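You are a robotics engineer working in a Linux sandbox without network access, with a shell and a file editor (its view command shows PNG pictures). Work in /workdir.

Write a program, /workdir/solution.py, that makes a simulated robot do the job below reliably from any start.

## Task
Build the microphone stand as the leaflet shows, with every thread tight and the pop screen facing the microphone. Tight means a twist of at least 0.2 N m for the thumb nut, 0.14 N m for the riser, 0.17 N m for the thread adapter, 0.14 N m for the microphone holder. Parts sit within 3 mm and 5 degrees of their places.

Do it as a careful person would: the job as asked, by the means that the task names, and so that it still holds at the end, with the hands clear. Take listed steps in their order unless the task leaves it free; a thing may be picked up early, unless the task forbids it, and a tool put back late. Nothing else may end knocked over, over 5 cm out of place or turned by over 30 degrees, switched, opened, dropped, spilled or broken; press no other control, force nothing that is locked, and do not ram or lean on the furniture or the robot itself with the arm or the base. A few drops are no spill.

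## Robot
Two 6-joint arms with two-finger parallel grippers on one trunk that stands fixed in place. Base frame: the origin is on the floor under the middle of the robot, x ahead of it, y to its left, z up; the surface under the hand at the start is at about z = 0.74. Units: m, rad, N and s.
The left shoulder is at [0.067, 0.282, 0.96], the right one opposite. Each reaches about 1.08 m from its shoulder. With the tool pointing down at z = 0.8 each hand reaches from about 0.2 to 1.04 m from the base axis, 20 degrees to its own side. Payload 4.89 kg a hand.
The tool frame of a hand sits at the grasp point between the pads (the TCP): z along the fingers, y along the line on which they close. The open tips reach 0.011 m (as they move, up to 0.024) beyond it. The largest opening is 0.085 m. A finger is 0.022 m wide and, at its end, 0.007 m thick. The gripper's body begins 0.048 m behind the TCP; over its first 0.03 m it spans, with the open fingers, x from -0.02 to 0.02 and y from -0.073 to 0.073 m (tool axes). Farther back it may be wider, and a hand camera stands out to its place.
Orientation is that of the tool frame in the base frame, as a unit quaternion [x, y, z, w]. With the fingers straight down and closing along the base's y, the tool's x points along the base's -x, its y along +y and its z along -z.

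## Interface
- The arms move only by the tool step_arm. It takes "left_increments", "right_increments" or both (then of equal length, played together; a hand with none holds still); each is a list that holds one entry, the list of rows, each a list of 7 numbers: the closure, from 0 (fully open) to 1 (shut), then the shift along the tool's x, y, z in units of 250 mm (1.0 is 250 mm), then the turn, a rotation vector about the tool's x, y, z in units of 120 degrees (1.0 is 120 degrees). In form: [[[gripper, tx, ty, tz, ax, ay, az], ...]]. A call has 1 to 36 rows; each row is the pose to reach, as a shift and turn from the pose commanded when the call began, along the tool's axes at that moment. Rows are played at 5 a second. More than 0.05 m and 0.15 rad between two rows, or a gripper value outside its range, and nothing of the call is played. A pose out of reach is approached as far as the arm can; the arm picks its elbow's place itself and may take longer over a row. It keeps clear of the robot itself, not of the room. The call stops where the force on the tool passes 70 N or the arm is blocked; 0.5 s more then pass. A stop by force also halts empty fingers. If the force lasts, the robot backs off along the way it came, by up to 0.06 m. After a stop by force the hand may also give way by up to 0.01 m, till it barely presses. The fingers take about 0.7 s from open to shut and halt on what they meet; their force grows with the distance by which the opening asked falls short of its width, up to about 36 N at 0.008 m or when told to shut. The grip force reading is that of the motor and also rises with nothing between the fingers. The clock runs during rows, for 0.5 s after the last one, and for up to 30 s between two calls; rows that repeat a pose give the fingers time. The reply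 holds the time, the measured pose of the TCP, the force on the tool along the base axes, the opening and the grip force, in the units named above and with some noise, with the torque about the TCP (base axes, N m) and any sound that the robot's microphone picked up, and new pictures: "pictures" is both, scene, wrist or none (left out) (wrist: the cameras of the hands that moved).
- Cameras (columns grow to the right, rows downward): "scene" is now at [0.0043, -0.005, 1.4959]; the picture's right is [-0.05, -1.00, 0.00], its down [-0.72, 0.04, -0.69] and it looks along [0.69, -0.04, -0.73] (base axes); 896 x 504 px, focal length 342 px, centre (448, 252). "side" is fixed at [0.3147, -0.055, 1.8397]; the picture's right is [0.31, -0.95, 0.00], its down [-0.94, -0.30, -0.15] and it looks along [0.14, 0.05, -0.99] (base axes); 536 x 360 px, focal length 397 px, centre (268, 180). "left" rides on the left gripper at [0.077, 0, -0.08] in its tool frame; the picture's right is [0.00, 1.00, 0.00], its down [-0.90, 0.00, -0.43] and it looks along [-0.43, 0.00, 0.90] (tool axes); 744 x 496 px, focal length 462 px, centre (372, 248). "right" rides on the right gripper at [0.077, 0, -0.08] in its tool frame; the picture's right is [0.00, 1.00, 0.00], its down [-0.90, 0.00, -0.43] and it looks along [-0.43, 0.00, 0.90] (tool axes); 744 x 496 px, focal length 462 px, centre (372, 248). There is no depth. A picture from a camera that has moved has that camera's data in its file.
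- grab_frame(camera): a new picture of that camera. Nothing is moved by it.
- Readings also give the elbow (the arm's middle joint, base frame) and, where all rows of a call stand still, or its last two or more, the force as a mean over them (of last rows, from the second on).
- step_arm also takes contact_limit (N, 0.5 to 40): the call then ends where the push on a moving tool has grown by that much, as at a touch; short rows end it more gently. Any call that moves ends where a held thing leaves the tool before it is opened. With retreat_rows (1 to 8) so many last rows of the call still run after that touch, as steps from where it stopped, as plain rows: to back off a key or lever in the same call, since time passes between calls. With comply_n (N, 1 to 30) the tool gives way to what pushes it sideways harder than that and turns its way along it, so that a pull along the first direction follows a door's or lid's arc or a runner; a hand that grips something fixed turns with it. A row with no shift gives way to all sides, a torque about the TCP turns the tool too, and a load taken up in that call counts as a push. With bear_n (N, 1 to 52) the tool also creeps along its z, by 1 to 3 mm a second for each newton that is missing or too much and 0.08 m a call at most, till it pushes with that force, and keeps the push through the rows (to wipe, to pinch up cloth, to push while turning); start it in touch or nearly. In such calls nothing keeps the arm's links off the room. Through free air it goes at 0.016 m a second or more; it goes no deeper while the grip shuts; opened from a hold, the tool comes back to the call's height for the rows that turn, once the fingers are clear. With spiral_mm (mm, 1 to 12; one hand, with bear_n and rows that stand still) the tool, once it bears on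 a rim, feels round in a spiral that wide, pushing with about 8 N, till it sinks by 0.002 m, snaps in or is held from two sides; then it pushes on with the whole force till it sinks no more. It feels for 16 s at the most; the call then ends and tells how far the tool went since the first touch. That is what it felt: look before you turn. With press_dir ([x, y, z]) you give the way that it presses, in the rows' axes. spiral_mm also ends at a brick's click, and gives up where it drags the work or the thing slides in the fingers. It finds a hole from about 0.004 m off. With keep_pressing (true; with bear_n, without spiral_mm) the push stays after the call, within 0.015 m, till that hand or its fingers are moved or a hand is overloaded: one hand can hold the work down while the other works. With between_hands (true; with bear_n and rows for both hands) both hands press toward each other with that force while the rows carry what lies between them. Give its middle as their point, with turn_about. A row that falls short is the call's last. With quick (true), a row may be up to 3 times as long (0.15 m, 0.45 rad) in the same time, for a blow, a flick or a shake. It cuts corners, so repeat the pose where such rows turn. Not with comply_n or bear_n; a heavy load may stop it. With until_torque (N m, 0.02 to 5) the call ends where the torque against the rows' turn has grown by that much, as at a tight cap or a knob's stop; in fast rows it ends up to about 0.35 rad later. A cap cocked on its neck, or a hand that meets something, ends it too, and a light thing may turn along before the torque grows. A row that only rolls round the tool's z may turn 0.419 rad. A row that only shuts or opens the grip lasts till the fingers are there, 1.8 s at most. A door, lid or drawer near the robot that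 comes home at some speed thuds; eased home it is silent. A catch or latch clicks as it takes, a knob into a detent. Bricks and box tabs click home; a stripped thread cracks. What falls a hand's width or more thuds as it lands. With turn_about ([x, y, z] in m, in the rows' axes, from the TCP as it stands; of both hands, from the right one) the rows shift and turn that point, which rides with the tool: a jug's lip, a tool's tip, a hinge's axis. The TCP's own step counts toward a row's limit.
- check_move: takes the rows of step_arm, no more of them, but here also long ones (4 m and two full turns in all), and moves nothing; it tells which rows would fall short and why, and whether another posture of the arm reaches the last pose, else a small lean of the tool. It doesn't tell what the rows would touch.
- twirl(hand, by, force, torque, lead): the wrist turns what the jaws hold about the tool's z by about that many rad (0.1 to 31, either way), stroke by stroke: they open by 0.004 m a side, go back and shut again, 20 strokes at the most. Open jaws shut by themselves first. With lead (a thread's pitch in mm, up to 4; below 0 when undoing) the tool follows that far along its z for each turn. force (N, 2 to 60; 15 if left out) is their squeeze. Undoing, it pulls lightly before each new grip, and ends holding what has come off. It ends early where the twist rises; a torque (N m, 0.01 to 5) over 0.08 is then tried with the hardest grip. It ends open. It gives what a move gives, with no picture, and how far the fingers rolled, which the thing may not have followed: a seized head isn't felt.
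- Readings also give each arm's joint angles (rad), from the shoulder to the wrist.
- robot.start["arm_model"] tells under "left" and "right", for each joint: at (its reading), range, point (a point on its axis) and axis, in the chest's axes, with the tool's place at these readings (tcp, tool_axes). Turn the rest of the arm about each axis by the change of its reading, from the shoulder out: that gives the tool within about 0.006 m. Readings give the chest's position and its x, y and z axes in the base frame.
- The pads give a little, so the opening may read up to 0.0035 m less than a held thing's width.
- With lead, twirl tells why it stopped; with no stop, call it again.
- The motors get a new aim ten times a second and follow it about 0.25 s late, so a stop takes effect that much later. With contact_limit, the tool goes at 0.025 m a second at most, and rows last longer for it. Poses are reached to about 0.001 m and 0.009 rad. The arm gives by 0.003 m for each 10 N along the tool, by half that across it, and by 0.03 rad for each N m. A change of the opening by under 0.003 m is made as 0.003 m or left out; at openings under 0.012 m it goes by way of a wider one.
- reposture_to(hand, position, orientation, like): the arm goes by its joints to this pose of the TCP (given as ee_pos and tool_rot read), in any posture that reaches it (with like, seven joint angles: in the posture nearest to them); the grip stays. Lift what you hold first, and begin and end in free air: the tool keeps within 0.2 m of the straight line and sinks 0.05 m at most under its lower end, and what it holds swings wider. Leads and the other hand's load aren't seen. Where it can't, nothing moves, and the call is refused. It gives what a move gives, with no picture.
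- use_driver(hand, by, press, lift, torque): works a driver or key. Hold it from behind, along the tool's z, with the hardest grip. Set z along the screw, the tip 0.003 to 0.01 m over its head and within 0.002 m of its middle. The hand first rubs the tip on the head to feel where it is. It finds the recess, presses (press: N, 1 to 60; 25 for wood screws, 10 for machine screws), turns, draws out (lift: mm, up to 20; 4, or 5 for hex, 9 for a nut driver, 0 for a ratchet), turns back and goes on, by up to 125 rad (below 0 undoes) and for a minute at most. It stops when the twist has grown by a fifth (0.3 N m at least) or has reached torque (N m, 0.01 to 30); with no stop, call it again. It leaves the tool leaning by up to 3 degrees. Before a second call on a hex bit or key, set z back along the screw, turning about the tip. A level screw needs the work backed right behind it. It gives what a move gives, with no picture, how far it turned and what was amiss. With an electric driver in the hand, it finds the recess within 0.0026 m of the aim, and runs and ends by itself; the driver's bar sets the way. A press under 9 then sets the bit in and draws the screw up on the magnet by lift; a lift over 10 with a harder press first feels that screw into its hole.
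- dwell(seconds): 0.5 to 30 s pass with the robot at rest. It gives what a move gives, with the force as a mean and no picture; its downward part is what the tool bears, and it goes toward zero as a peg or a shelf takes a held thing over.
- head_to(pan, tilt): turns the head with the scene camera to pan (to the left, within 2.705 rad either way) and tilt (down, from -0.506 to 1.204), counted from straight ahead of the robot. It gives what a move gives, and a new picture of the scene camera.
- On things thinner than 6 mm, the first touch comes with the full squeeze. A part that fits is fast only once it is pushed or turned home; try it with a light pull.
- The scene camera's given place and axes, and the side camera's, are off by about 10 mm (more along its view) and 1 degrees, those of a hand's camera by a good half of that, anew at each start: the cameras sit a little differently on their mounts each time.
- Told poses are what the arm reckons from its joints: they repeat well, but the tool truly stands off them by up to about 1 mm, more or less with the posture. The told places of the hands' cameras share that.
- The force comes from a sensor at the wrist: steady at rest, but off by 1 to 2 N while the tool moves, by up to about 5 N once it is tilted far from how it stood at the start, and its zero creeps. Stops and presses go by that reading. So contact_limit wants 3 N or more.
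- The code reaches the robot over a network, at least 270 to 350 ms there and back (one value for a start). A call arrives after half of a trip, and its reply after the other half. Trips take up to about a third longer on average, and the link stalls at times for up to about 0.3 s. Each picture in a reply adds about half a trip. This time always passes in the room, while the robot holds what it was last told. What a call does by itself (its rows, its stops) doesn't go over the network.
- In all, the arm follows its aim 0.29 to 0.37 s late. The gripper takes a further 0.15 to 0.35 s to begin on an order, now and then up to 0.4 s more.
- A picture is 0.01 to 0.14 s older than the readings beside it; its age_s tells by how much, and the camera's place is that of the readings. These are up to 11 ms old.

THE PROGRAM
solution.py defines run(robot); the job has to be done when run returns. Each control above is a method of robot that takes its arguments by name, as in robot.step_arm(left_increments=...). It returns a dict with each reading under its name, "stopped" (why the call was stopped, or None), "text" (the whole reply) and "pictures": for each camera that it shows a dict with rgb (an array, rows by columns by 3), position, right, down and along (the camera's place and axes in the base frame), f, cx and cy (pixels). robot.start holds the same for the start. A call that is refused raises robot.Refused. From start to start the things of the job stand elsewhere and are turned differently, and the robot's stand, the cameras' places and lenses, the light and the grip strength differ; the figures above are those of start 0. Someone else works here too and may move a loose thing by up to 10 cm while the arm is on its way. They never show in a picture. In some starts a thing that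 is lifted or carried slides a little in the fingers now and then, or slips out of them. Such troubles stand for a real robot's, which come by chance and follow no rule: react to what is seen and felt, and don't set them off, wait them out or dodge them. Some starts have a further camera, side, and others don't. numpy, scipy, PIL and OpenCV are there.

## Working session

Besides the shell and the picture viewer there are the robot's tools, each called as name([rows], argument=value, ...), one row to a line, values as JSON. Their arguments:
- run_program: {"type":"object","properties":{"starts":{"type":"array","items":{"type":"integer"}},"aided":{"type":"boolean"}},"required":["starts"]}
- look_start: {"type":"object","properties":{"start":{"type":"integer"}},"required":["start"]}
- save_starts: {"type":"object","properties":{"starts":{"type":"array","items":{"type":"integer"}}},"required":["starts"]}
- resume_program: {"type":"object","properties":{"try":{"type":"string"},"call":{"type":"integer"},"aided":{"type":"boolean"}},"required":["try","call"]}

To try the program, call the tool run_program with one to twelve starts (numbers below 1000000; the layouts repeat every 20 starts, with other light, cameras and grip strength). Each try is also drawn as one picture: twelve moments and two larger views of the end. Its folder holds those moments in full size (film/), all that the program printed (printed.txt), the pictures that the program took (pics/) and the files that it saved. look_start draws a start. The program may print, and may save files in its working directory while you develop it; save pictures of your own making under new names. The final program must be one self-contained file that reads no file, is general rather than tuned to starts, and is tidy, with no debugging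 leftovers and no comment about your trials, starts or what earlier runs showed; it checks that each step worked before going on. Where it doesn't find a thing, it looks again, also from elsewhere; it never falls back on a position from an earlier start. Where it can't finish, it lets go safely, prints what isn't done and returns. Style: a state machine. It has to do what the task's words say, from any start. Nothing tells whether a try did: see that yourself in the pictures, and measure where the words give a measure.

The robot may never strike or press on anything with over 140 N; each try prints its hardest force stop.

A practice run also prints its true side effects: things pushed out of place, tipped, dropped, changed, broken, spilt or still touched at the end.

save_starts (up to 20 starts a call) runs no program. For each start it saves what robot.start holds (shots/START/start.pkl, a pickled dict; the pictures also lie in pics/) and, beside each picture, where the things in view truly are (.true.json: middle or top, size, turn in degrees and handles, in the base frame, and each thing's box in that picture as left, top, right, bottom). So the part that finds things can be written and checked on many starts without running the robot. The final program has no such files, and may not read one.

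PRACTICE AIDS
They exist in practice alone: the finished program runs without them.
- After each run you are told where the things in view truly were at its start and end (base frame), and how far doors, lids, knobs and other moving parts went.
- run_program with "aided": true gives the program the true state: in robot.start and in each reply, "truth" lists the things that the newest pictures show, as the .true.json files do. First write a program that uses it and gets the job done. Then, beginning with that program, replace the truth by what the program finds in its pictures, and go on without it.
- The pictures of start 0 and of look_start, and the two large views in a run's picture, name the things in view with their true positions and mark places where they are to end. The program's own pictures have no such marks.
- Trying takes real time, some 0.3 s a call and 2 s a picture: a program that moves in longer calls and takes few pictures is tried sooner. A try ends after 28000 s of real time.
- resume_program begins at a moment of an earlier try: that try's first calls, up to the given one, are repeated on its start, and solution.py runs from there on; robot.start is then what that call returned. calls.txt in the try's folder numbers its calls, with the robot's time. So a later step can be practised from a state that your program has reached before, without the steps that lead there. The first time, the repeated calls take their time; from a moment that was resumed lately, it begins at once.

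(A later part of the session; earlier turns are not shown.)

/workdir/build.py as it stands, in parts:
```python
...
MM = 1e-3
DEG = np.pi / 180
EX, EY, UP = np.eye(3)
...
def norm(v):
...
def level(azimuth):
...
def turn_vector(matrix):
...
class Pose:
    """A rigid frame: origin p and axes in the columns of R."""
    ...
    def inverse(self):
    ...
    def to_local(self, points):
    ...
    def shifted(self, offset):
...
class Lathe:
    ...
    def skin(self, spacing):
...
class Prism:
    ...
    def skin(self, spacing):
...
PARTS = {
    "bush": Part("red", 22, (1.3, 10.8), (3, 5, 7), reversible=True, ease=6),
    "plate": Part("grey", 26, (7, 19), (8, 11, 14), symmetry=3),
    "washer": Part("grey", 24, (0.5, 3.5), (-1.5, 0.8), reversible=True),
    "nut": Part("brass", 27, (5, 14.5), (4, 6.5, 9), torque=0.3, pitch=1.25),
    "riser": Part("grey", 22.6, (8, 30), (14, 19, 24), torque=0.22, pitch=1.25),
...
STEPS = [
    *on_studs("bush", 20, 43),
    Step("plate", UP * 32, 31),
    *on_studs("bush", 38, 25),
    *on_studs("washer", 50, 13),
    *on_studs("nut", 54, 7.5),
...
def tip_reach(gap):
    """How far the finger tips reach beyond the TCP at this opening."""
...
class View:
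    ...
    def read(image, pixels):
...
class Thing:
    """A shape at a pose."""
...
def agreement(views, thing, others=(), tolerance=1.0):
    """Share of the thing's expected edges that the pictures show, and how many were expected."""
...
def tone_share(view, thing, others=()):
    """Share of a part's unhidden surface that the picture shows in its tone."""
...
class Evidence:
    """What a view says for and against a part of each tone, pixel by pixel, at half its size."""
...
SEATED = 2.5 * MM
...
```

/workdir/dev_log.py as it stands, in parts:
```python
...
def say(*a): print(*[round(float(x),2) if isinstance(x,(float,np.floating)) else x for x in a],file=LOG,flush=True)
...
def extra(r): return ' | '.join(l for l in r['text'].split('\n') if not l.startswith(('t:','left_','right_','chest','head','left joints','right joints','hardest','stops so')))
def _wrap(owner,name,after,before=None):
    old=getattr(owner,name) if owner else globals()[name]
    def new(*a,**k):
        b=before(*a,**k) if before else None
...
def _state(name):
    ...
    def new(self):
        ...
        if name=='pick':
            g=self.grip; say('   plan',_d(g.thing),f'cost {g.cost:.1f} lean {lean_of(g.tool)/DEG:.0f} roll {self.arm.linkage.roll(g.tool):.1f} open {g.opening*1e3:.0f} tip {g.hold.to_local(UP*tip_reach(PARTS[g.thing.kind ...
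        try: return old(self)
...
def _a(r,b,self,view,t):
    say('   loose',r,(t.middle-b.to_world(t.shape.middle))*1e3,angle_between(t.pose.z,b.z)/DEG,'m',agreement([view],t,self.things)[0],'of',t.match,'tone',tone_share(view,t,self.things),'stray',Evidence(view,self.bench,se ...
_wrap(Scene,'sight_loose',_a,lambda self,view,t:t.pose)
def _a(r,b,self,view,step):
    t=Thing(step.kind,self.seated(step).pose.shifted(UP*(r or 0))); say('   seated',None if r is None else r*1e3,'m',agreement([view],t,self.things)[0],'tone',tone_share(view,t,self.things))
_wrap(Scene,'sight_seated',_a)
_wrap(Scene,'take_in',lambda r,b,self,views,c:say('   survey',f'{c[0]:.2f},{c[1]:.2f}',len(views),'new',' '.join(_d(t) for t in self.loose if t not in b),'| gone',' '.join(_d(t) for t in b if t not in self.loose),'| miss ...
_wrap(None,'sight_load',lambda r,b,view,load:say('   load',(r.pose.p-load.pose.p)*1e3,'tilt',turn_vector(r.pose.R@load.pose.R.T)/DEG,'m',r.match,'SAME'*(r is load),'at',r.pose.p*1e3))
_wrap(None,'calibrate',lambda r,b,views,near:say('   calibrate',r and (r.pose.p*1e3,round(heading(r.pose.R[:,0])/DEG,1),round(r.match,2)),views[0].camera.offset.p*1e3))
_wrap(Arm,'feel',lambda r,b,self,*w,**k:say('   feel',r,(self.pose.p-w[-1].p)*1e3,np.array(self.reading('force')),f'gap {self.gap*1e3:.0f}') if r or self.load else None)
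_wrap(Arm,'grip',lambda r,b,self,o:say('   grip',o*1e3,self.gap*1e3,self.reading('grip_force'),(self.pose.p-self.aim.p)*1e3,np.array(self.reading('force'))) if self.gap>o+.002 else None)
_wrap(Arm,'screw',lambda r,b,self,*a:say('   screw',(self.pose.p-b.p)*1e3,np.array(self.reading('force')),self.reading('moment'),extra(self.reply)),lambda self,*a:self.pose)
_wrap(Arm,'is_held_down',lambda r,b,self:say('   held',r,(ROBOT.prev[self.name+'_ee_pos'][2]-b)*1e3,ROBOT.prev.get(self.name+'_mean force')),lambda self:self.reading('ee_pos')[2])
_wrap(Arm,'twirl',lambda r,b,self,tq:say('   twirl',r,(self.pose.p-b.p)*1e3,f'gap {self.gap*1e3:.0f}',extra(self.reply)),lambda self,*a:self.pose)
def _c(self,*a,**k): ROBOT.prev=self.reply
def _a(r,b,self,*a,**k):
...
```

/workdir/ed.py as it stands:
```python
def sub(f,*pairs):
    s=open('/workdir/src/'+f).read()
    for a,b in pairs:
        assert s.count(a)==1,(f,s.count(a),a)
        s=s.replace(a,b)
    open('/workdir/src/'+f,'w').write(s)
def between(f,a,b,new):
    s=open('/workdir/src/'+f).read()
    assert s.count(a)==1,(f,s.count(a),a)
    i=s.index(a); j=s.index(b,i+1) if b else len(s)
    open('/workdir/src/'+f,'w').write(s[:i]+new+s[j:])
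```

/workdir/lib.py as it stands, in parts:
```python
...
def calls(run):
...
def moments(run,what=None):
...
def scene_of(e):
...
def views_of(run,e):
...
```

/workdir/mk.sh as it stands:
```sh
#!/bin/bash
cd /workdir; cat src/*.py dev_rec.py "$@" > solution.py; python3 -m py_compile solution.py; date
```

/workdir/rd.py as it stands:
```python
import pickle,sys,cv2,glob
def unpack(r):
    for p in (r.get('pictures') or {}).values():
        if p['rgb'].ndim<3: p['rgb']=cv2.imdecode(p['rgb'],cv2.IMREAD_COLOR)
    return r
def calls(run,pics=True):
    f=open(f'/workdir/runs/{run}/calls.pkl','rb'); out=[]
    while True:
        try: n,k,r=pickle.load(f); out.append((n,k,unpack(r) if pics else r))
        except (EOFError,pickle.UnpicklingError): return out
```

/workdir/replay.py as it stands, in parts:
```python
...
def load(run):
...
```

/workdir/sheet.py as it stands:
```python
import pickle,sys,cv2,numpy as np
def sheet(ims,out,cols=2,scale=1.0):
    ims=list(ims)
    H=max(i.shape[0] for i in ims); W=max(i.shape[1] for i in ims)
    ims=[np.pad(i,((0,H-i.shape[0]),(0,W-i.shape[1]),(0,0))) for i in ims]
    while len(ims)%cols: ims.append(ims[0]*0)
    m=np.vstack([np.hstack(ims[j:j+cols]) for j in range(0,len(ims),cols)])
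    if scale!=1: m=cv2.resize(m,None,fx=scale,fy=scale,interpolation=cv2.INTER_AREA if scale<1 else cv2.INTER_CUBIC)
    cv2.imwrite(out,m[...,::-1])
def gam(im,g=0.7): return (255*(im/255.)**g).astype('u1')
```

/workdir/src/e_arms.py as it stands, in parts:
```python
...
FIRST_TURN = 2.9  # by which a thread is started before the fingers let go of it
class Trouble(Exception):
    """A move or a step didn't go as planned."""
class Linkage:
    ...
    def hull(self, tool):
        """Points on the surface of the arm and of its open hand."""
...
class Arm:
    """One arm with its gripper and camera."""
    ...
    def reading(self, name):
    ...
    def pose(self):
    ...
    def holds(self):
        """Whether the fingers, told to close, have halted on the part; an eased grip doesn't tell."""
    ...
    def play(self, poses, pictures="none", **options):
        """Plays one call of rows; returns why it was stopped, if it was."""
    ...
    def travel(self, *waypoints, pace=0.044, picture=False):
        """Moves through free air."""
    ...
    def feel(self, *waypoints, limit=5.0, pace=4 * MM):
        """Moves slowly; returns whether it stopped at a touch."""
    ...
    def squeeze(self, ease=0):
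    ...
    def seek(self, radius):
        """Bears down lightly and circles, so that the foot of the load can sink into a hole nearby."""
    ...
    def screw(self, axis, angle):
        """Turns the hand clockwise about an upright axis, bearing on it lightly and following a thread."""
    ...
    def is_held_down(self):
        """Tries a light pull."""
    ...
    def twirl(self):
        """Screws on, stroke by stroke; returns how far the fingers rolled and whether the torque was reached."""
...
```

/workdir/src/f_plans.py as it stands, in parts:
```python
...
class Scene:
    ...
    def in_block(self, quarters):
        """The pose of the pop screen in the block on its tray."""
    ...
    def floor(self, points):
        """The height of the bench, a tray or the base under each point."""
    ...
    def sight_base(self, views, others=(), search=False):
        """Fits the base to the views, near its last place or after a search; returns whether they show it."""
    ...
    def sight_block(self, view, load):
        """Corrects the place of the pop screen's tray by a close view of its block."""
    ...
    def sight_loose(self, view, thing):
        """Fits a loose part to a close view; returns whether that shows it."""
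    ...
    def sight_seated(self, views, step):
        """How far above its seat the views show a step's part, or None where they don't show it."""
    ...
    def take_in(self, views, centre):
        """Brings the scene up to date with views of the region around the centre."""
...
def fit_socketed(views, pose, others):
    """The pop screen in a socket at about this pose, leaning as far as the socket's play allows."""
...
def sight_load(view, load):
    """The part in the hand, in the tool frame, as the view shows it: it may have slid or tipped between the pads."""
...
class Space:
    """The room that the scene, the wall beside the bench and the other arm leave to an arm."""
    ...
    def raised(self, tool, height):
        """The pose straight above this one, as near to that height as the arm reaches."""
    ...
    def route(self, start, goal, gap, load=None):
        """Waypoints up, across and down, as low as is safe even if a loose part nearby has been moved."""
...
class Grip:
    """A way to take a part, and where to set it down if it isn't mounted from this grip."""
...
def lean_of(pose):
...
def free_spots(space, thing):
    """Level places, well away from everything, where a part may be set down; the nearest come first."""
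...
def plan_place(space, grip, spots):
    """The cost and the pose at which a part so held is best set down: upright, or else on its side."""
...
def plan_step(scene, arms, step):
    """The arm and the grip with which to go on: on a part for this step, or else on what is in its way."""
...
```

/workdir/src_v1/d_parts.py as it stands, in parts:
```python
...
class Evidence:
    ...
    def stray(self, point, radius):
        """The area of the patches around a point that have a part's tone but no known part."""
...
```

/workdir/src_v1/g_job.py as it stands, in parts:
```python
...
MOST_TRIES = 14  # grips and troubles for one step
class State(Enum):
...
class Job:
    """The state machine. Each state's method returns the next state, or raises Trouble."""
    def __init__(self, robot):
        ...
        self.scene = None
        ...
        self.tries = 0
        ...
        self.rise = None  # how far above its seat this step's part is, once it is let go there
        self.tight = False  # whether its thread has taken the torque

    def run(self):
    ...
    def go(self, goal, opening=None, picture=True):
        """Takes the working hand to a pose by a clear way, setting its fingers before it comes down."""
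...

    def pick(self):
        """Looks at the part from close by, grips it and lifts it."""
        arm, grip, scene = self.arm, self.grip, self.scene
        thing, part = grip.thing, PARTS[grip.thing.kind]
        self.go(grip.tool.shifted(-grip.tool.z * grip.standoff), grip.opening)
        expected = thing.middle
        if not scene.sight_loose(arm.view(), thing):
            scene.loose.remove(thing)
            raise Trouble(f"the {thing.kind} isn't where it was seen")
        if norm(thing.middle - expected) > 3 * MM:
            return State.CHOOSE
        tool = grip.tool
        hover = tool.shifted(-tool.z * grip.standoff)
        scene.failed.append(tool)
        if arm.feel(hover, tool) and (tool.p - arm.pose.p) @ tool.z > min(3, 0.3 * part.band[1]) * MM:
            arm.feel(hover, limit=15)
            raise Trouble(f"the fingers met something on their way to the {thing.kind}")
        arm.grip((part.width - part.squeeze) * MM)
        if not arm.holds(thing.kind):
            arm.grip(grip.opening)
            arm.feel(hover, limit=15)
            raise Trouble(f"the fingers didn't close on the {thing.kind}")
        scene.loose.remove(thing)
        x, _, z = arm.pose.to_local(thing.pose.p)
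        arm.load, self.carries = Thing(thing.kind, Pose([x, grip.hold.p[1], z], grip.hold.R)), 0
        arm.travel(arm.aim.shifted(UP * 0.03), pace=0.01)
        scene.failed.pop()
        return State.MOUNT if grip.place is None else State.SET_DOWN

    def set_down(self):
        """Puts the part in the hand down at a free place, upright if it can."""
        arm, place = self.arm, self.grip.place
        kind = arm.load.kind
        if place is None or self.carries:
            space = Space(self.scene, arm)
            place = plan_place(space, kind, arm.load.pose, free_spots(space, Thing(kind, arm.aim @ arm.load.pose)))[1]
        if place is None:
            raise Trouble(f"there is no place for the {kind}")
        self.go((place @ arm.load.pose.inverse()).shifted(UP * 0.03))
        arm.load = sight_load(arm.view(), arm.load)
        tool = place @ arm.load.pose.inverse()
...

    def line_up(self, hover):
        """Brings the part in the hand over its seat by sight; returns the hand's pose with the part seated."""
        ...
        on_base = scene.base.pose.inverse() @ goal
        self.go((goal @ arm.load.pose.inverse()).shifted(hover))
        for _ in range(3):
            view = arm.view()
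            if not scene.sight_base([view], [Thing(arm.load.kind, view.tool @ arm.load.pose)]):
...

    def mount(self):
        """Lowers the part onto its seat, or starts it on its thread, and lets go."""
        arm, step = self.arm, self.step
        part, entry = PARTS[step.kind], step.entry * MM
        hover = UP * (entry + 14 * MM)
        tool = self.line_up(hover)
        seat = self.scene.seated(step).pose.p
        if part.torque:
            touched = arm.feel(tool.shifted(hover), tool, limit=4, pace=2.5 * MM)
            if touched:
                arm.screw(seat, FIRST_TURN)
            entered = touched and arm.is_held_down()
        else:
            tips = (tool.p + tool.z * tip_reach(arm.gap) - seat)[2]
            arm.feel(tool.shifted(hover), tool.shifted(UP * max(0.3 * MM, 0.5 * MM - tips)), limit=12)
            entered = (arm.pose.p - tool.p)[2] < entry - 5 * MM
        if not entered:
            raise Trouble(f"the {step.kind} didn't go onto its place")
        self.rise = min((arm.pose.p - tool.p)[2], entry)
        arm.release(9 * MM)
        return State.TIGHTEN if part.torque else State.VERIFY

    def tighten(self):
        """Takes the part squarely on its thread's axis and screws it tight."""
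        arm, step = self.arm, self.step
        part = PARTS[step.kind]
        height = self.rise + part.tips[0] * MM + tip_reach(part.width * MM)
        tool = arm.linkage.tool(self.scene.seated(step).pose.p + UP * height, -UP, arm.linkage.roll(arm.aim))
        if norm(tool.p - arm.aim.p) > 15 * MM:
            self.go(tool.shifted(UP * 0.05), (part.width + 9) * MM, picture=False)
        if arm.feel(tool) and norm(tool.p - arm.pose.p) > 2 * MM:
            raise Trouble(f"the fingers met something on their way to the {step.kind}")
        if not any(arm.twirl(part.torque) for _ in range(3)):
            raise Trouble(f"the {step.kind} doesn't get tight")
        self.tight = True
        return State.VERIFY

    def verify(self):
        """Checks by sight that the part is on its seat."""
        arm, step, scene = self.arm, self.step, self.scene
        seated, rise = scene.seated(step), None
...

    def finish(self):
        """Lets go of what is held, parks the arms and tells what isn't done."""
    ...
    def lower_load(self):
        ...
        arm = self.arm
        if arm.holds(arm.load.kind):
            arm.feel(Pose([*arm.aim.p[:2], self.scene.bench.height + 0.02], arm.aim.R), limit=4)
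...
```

```bash
cd /workdir && python3 - <<'E'
from ed import *
f='g_job.py'
sub(f,
('''        self.tight = False  # whether its thread has taken the torque
''','''        self.turned = 0.0  # how far it has been screwed on
        self.tight = False  # whether its thread has taken the torque
'''))
between(f,'    def pick(self):','    def line_up(','''    def pick(self):
        """Looks at the part from close by, grips it and lifts it."""
        arm, grip, scene = self.arm, self.grip, self.scene
        thing, arm.part = grip.thing, grip.part
        self.go(grip.tool.shifted(-grip.tool.z * grip.standoff), grip.opening)
        expected = thing.middle
        if not scene.sight_loose(arm.view(), thing):
            scene.loose.remove(thing)
            raise Trouble(f"the {thing.kind} isn't where it was seen")
        if norm(thing.middle - expected) > 3 * MM:
            return State.CHOOSE
        tool = grip.tool
        hover = tool.shifted(-tool.z * grip.standoff)
        scene.failed.append(tool)
        if arm.feel(hover, tool) and (tool.p - arm.pose.p) @ tool.z > min(3, 0.3 * grip.part.band[1]) * MM:
            arm.feel(hover, limit=15)
            raise Trouble(f"the fingers met something on their way to the {thing.kind}")
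        arm.squeeze()
        if not arm.holds():
            arm.grip(grip.opening)
            arm.feel(hover, limit=15)
            raise Trouble(f"the fingers didn't close on the {thing.kind}")
        scene.loose.remove(thing)
        x, _, z = arm.pose.to_local(thing.pose.p)
        arm.load, self.carries = Thing(thing.kind, Pose([x, grip.hold.p[1], z], grip.hold.R)), 0
        if arm.feel(arm.aim.shifted(UP * 0.03), limit=15, pace=5 * MM):
            self.let_go(grip.opening - grip.part.width * MM)
            arm.feel(hover, limit=15)
            raise Trouble(f"the {thing.kind} is stuck")
        scene.failed.pop()
        return State.MOUNT if grip.place is None else State.SET_DOWN

    def let_go(self, play, fall=False):
        """Opens the fingers and notes where the part should be, so that the arms keep clear of it till it is seen."""
        arm, scene = self.arm, self.scene
        thing = Thing(arm.load.kind, arm.aim @ arm.load.pose, 0.9)
        arm.release(play)
        if thing.kind == self.step.kind and norm((thing.pose.p - scene.seated(self.step).pose.p)[:2]) < 5 * MM:
            self.rise = 0.0
            return
        drop = (thing.skin[:, 2] - scene.floor(thing.skin)).min()
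        if fall or drop < 3 * MM:
            thing.pose = thing.pose.shifted(-UP * drop)
            thing.standing = abs(thing.pose.z[2]) > np.cos(3 * DEG) and thing.kind != "pop screen"
        scene.loose.append(thing)
        self.leads.append(thing.middle)

    def insert(self, tool, entry):
        """Slides the load down onto or into its place; returns whether it went there."""
        arm = self.arm
        slim = arm.load.kind == "pop screen"
        for radius in np.array([0, 2, 3, 3.5] if slim else [0]) * MM:
            if radius:
                arm.seek(radius)
            arm.feel(tool, limit=4 if slim else 12, pace=3 * MM if slim else 4 * MM)
            if (arm.pose.p - tool.p)[2] < entry - 5 * MM:
                return True
        return False

    def set_down(self):
        """Puts the part in the hand down at a free place, upright if it can."""
        arm, place, scene = self.arm, self.grip.place, self.scene
        kind = arm.load.kind
        grip = Grip(Thing(kind, arm.aim @ arm.load.pose), arm.part, arm.load.pose, (arm.part.width + 14) * MM)
        if place is None or self.carries:
            space = Space(scene, arm)
            place = plan_place(space, grip, free_spots(space, grip.thing))[1]
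        if place is None:
            raise Trouble(f"there is no place for the {kind}")
        self.go((place @ arm.load.pose.inverse()).shifted(UP * 0.03))
        view = arm.view()
        arm.load = sight_load(view, arm.load)
        if kind == "pop screen" and place.tilt < 45 * DEG:
            scene.sight_block(view, Thing(kind, view.tool @ arm.load.pose))
            tool = Pose(scene.in_block(0).p, place.R) @ arm.load.pose.inverse()
            arm.feel(tool.shifted(UP * 0.022))
            if not self.insert(tool, 17 * MM):
                raise Trouble("the pop screen didn't go into its block")
        else:
            tool = place @ arm.load.pose.inverse()
            if not arm.feel(tool.shifted(UP * 0.025), tool.shifted(UP * 0.008)):
                arm.feel(tool.shifted(-UP * 0.003), limit=4, pace=1.5 * MM)
        self.let_go(14 * MM)
        arm.travel(arm.aim.shifted(-arm.aim.z * grip.standoff), pace=0.012)
        return State.CHOOSE

''')
sub(f,
('''        self.go((goal @ arm.load.pose.inverse()).shifted(hover))
        for _ in range(3):
''','''        self.go((goal @ arm.load.pose.inverse()).shifted(hover), picture=not arm.part.ease)
        if arm.part.ease:
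            arm.squeeze(arm.part.ease)
        for _ in range(3):
'''))
between(f,'    def mount(self):','    def finish(','''    def mount(self):
        """Lowers the part onto its seat, or starts it on its thread, and lets go."""
        arm, step = self.arm, self.step
        part, entry = PARTS[step.kind], step.entry * MM
        tool = self.line_up(UP * (entry + 14 * MM))
        seat = self.scene.seated(step).pose.p
        if arm.feel(tool.shifted(UP * (entry + 8 * MM))):
            raise Trouble(f"something is in the way of the {step.kind}")
        if part.torque:
            touched = arm.feel(tool, limit=4, pace=2.5 * MM)
            if touched:
                arm.screw(seat, FIRST_TURN)
            entered = touched and arm.is_held_down()
        else:
            tips = (tool.p + tool.z * tip_reach(arm.gap) - seat)[2]
            entered = self.insert(tool.shifted(UP * max(0.3 * MM, 0.5 * MM - tips)), entry)
        if not entered:
            raise Trouble(f"the {step.kind} didn't go onto its place")
        self.rise, self.turned, self.tight = min((arm.pose.p - tool.p)[2], entry), FIRST_TURN, False
        arm.release(9 * MM)
        return State.TIGHTEN if part.torque else State.VERIFY

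    def tighten(self):
        """Takes the part squarely on its thread's axis and screws it tight."""
        arm, step = self.arm, self.step
        part = arm.part = PARTS[step.kind]
        height = self.rise + part.tips[0] * MM + tip_reach(part.width * MM)
        tool = arm.linkage.tool(self.scene.seated(step).pose.p + UP * height, -UP, arm.linkage.roll(arm.aim))
        if norm(tool.p - arm.aim.p) > 15 * MM:
            self.go(tool.shifted(UP * 0.05), (part.width + 9) * MM, picture=False)
        if arm.feel(tool) and norm(tool.p - arm.pose.p) > 2 * MM:
            raise Trouble(f"the fingers met something on their way to the {step.kind}")
        for _ in range(4):
            rolled, self.tight = arm.twirl()
            self.turned += rolled
            if self.tight:
                return State.VERIFY
        raise Trouble(f"the {step.kind} doesn't get tight")

    def verify(self):
        """Checks by sight that the part is on its seat, and by its turns that a thread is home."""
        arm, step, scene = self.arm, self.step, self.scene
        part, seated, views = PARTS[step.kind], scene.seated(step), []
        height = seated.skin[:, 2].max() + max(self.rise, 0) + 0.045
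        arm.travel(Pose([*arm.aim.p[:2], max(height, arm.aim.p[2])], arm.aim.R), pace=0.015, picture=True)
        for roll in (None, 0.0, -1.8, 1.8):
            if roll is not None:
                self.go(arm.linkage.tool(np.r_[seated.pose.p[:2], height + 0.03], -UP, roll))
            views.append(arm.view())
            scene.sight_base(views[-1:], [seated])
            rise = scene.sight_seated(views[-2:], step)
            if rise is not None and (abs(rise) < 0.6 * SEATED or len(views) > 2):
                break
        all_turns = self.tight and self.turned * part.pitch > 0.8 * 2 * np.pi * step.entry
        self.rise = 0.0 if rise is None and all_turns else rise
        if self.rise is None:
            self.leads.append(scene.base.pose.p)
            raise Trouble(f"the {step.kind} isn't on its place")
        if part.torque and not (self.tight and self.rise < (SEATED if all_turns else 0.5 * SEATED)):
            self.tries += 1
            return State.TIGHTEN if self.tries < MOST_TRIES else State.FINISH
        rise, self.rise, self.turned, self.tight = self.rise, None, 0.0, False
        if rise > SEATED:
            scene.loose.append(Thing(step.kind, seated.pose.shifted(UP * rise), 0.6, standing=True))
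            return State.CHOOSE
        scene.done += 1
        scene.failed.clear()
        self.tries = self.searched = 0
        return State.CHOOSE

    def recover(self):
        """Gets the hand clear after a trouble, and goes on from what it finds."""
        arm = self.arm
        place = arm.aim.p
        if arm.load and not arm.holds():
            self.let_go(9 * MM, fall=True)
        elif not arm.load and arm.opening < arm.gap - 2 * MM:
            arm.grip(arm.gap + 9 * MM)
        if self.scene is None:
            return State.SET_UP
        if self.rise is not None:
            return State.VERIFY
        arm.feel(Space(self.scene, arm).raised(arm.aim, place[2] + 0.03), limit=15)
        if arm.load:
            self.carries += 1
            arm.squeeze()
            return State.MOUNT if self.grip.place is None and self.carries < 3 else State.SET_DOWN
        if not self.leads:
            self.leads.append(place)
        return State.CHOOSE

''')
sub(f,('if arm.holds(arm.load.kind):','if arm.holds():'))
s=open('dev_log.py').read()
s=s.replace(",'stray',Evidence(view,self.bench,self.things).stray(t.middle,.06)*1e6)",")")
s=s.replace("tip_reach(PARTS[g.thing.kind].width*MM)","tip_reach(g.part.width*MM)")
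s=s.replace("""def _a(r,b,self,view,step):
    t=Thing(step.kind,self.seated(step).pose.shifted(UP*(r or 0))); say('   seated',None if r is None else r*1e3,'m',agreement([view],t,self.things)[0],'tone',tone_share(view,t,self.things))""",
"""def _a(r,b,self,views,step):
    s=self.seated(step).pose; t=Thing(step.kind,s.shifted(UP*(r or 0)))
    if step.kind=='pop screen': t=fit_socketed(views,t.pose,self.things); say('   lean',turn_vector(s.R.T@t.pose.R)/DEG)
    say('   seated',None if r is None else r*1e3,'m',agreement(views,t,self.things)[0],'tone',tone_share(views[-1],t,self.things),'col',self.column.p[:2]*1e3)""")
s=s.replace("lambda r,b,self,tq:say('   twirl'","lambda r,b,self:say('   twirl'")
s=s.replace("'at',r.pose.p*1e3))","'at',r.pose.p*1e3,true_in_hand(view,r)))")
s=s.replace("def _wrap(","""NAMES={'bush':'rubber bush','washer':'load washer','nut':'thumb nut','collar':'blue collar','microphone':'grey microphone','windscreen':'blue windscreen','pop screen':'pop screen'}
def true_in_hand(view,load):
    ts=[t for t in ROBOT.last.get('truth') or [] if t.get('name')==NAMES.get(load.kind) and 'middle' in t]
    ds=[view.tool.to_local(np.array(t['middle']))-load.middle for t in ts]
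    ds=[d for d in ds if norm(d)<.02]
    return f'TRUE {min(ds,key=norm)*1e3}' if ds else ''
def _wrap(""",1)
s=s.replace("def _c(self","_wrap(Arm,'seek',lambda r,b,self,rad:say('   seek',rad*1e3,(self.pose.p-b.p)*1e3,np.array(self.reading('force')),extra(self.reply)),lambda self,*a:self.pose)\n_wrap(Scene,'sight_block',lambda r,b,self,*a:say('   block',(self.in_block(0).p-b.p)*1e3),lambda self,*a:self.in_block(0))\ndef _c(self")
s=s.replace("if self.gap>o+.002 else None","if self.gap>o+.002 or self.load else None")
open('dev_log.py','w').write(s)
E
python3 -c "
import json,glob;print(json.dumps(json.load(open(glob.glob('/workdir/shots/0/*left*.true.json')[0] if glob.glob('/workdir/shots/0/*left*.true.json') else glob.glob('/workdir/shots/0/pics/*.true.json')[0])))[:700])"
cat > exp_a.py <<'E'

import os as _os
START=int(_os.getcwd().split('start')[-1])
def only(*kinds):
    STEPS[:]=[s for k in kinds for s in [x for x in STEPS if x.kind==k][:1]]
def pop_trials():
    only('pop screen')
    rng=np.random.default_rng(START); count=[0]
    old_line=Job.line_up
    def line_up(self,hover):
        t=old_line(self,hover); off=level(rng.uniform(0,6.3))*[0,1.0,1.5,2.0][count[0]%4]*MM; say('   OFFSET',off*1e3); return t.shifted(off)
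    Job.line_up=line_up
    old_rel=Arm.release
    def release(self,play):
        k=count[0]%3; say('   RELEASE variant',k)
        if k>=1: self.feel(self.aim.shifted(-UP*3*MM),limit=3,pace=MM)
        if k==2: self.load=None; self.grip(9*MM); self.play([self.aim]*5)
        old_rel(self,play)
    Arm.release=release
    old_ver=Job.verify
    def verify(self):
        r=old_ver(self); sc=self.scene
        if sc.done and count[0]<8:
            count[0]+=1; sc.done=0; arm=self.arm
            s=sc.seated(STEPS[0]).pose; self.go(arm.linkage.tool(np.r_[s.p[:2],1.07],-UP,arm.linkage.roll(arm.aim)*0.4))
            t=fit_socketed([arm.view()],s,sc.things); say('   LEAN',turn_vector(s.R.T@t.pose.R)/DEG,t.match); sc.loose.append(t)
        return r
    Job.verify=verify
def drops(kinds,times=1):
    """opens the fingers in the lift, and puts a part down again instead of mounting it"""
    only(*kinds); rng=np.random.default_rng(START); dropped=Counter()
    old_mount=Job.mount; old_down=Job.set_down
    def mount(self):
        arm=self.arm; k=arm.load.kind
        if dropped[k]<times:
            dropped[k]+=1; h=rng.uniform(0,.03); arm.travel(arm.aim.shifted(UP*h+level(rng.uniform(0,6.3))*rng.uniform(0,.01)*(k!='pop screen' or 2))); say('   DROP',k,30+h*1e3)
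            load,arm.load=arm.load,None; o=arm.opening; arm.grip(arm.part.width*MM+12*MM); arm.feel(arm.aim.shifted(UP*.01)); arm.grip(o); arm.load=load
            raise Trouble('dropped')
        say('   RECOVERED',k)
        if k=='pop screen': return old_mount(self)
        self.carries=1; old_down(self); del STEPS[0]; self.tries=self.searched=0; self.leads.clear()
        return State.CHOOSE
    Job.mount=mount
E
cat > exp_1.py <<'E'
if START in (0,17,11,5): pop_trials()
elif START in (1,2,3,4,6): drops(['pop screen'])
else:
    STEPS[:]=STEPS[:10]
E
./mk.sh dev_log.py exp_a.py exp_1.py
```

```text
{"time_s": 0.0, "things": [{"name": "stand base", "centre": [0.563, -0.035, 0.771], "size": [0.156, 0.156, 0.062], "yaw": -10.0, "tilt": 0, "foot_top_z": [0.74, 0.802], "box": [260, 124, 316, 180]}, {"name": "three-armed plate", "centre": [0.712, 0.166, 0.763], "size": [0.118, 0.105, 0.028], "yaw": 179.0, "tilt": 0, "foot_top_z": [0.749, 0.777], "box": [213, 59, 254, 97]}, {"name": "rubber bush", "centre": [0.581, 0.205, 0.755], "size": [0.022, 0.021, 0.012], "yaw": -2.0, "tilt": 0, "foot_top_z": [0.749, 0.761], "box": [204, 115, 212, 124]}, {"name": "rubber bush", "centre": [0.592, 0.316, 0.755], "size": [0.022, 0.021, 0.012], "yaw": 163.0, "tilt": 0, "foot_top_z": [0.749, 0.761], "box": [1
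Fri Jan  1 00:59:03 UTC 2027
```

```bash
cd /workdir && python3 - <<'E'
s=open('dev_log.py').read()
s=s.replace("""    ts=[t for t in ROBOT.last.get('truth') or [] if t.get('name')==NAMES.get(load.kind) and 'middle' in t]
    ds=[view.tool.to_local(np.array(t['middle']))-load.middle for t in ts]""","""    ts=ROBOT.last.get('truth') or []
    if isinstance(ts,dict): ts=ts.get('things',[])
    ts=[t for t in ts if t.get('name')==NAMES.get(load.kind) and 'centre' in t]
    ds=[view.tool.to_local(np.array(t['centre']))-load.middle for t in ts]""")
open('dev_log.py','w').write(s)
E
./mk.sh dev_log.py exp_a.py exp_1.py
cat > t3.py <<'E'
from lib import *
run='011_start3'
e=[e for e in moments(run,'take_in') if e['n']==356][0]
sc=scene_of(e); v=views_of(run,e); sc.take_in(v,e['centre']); print([(t.kind,t.match) for t in sc.loose])
class R: start=calls(run)[0][2]
arms=[Arm(R,n) for n in ('left','right')]
for a,o in zip(arms,arms[::-1]): a.keep_out=o.linkage.hull(o.park)
for i in range(3):
    t0=time.time(); arm,g=plan_step(sc,arms,STEPS[19]); print(arm.name,g.part.width,g.cost,lean_of(g.tool)/DEG,arm.linkage.roll(g.tool),g.standoff,g.place and (g.place.p,g.place.tilt/DEG,lean_of(g.place@g.hold.inverse())/DEG),time.time()-t0)
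    if not g.place: break
    sp=Space(sc,arm,[g.thing]); print([w.p for w in sp.route(g.tool.shifted(UP*.03),(g.place@g.hold.inverse()).shifted(UP*.03),.013,Thing('pop screen',g.hold))])
    sc.loose=[Thing('pop screen',g.place,.8)]
E
python3 t3.py
```

```text
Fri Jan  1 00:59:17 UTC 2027
[('pop screen', np.float64(0.7556361008603297))]
right 13.6 1.0602379044607368 21.3458200949882 -1.1826487912059918 0.1140515640689604 (array([ 0.65, -0.15,  0.75]), np.float64(0.00042259667579921793), np.float64(60.00019871812833)) 1.3088021278381348
[array([ 0.65, -0.05,  0.92]), array([ 0.63, -0.15,  0.92]), array([ 0.63, -0.15,  0.88])]
right 6.5 0.3387814491929548 0.00042259667579921793 0.22105563248822963 0.041771914931945694 None 0.03385162353515625
```

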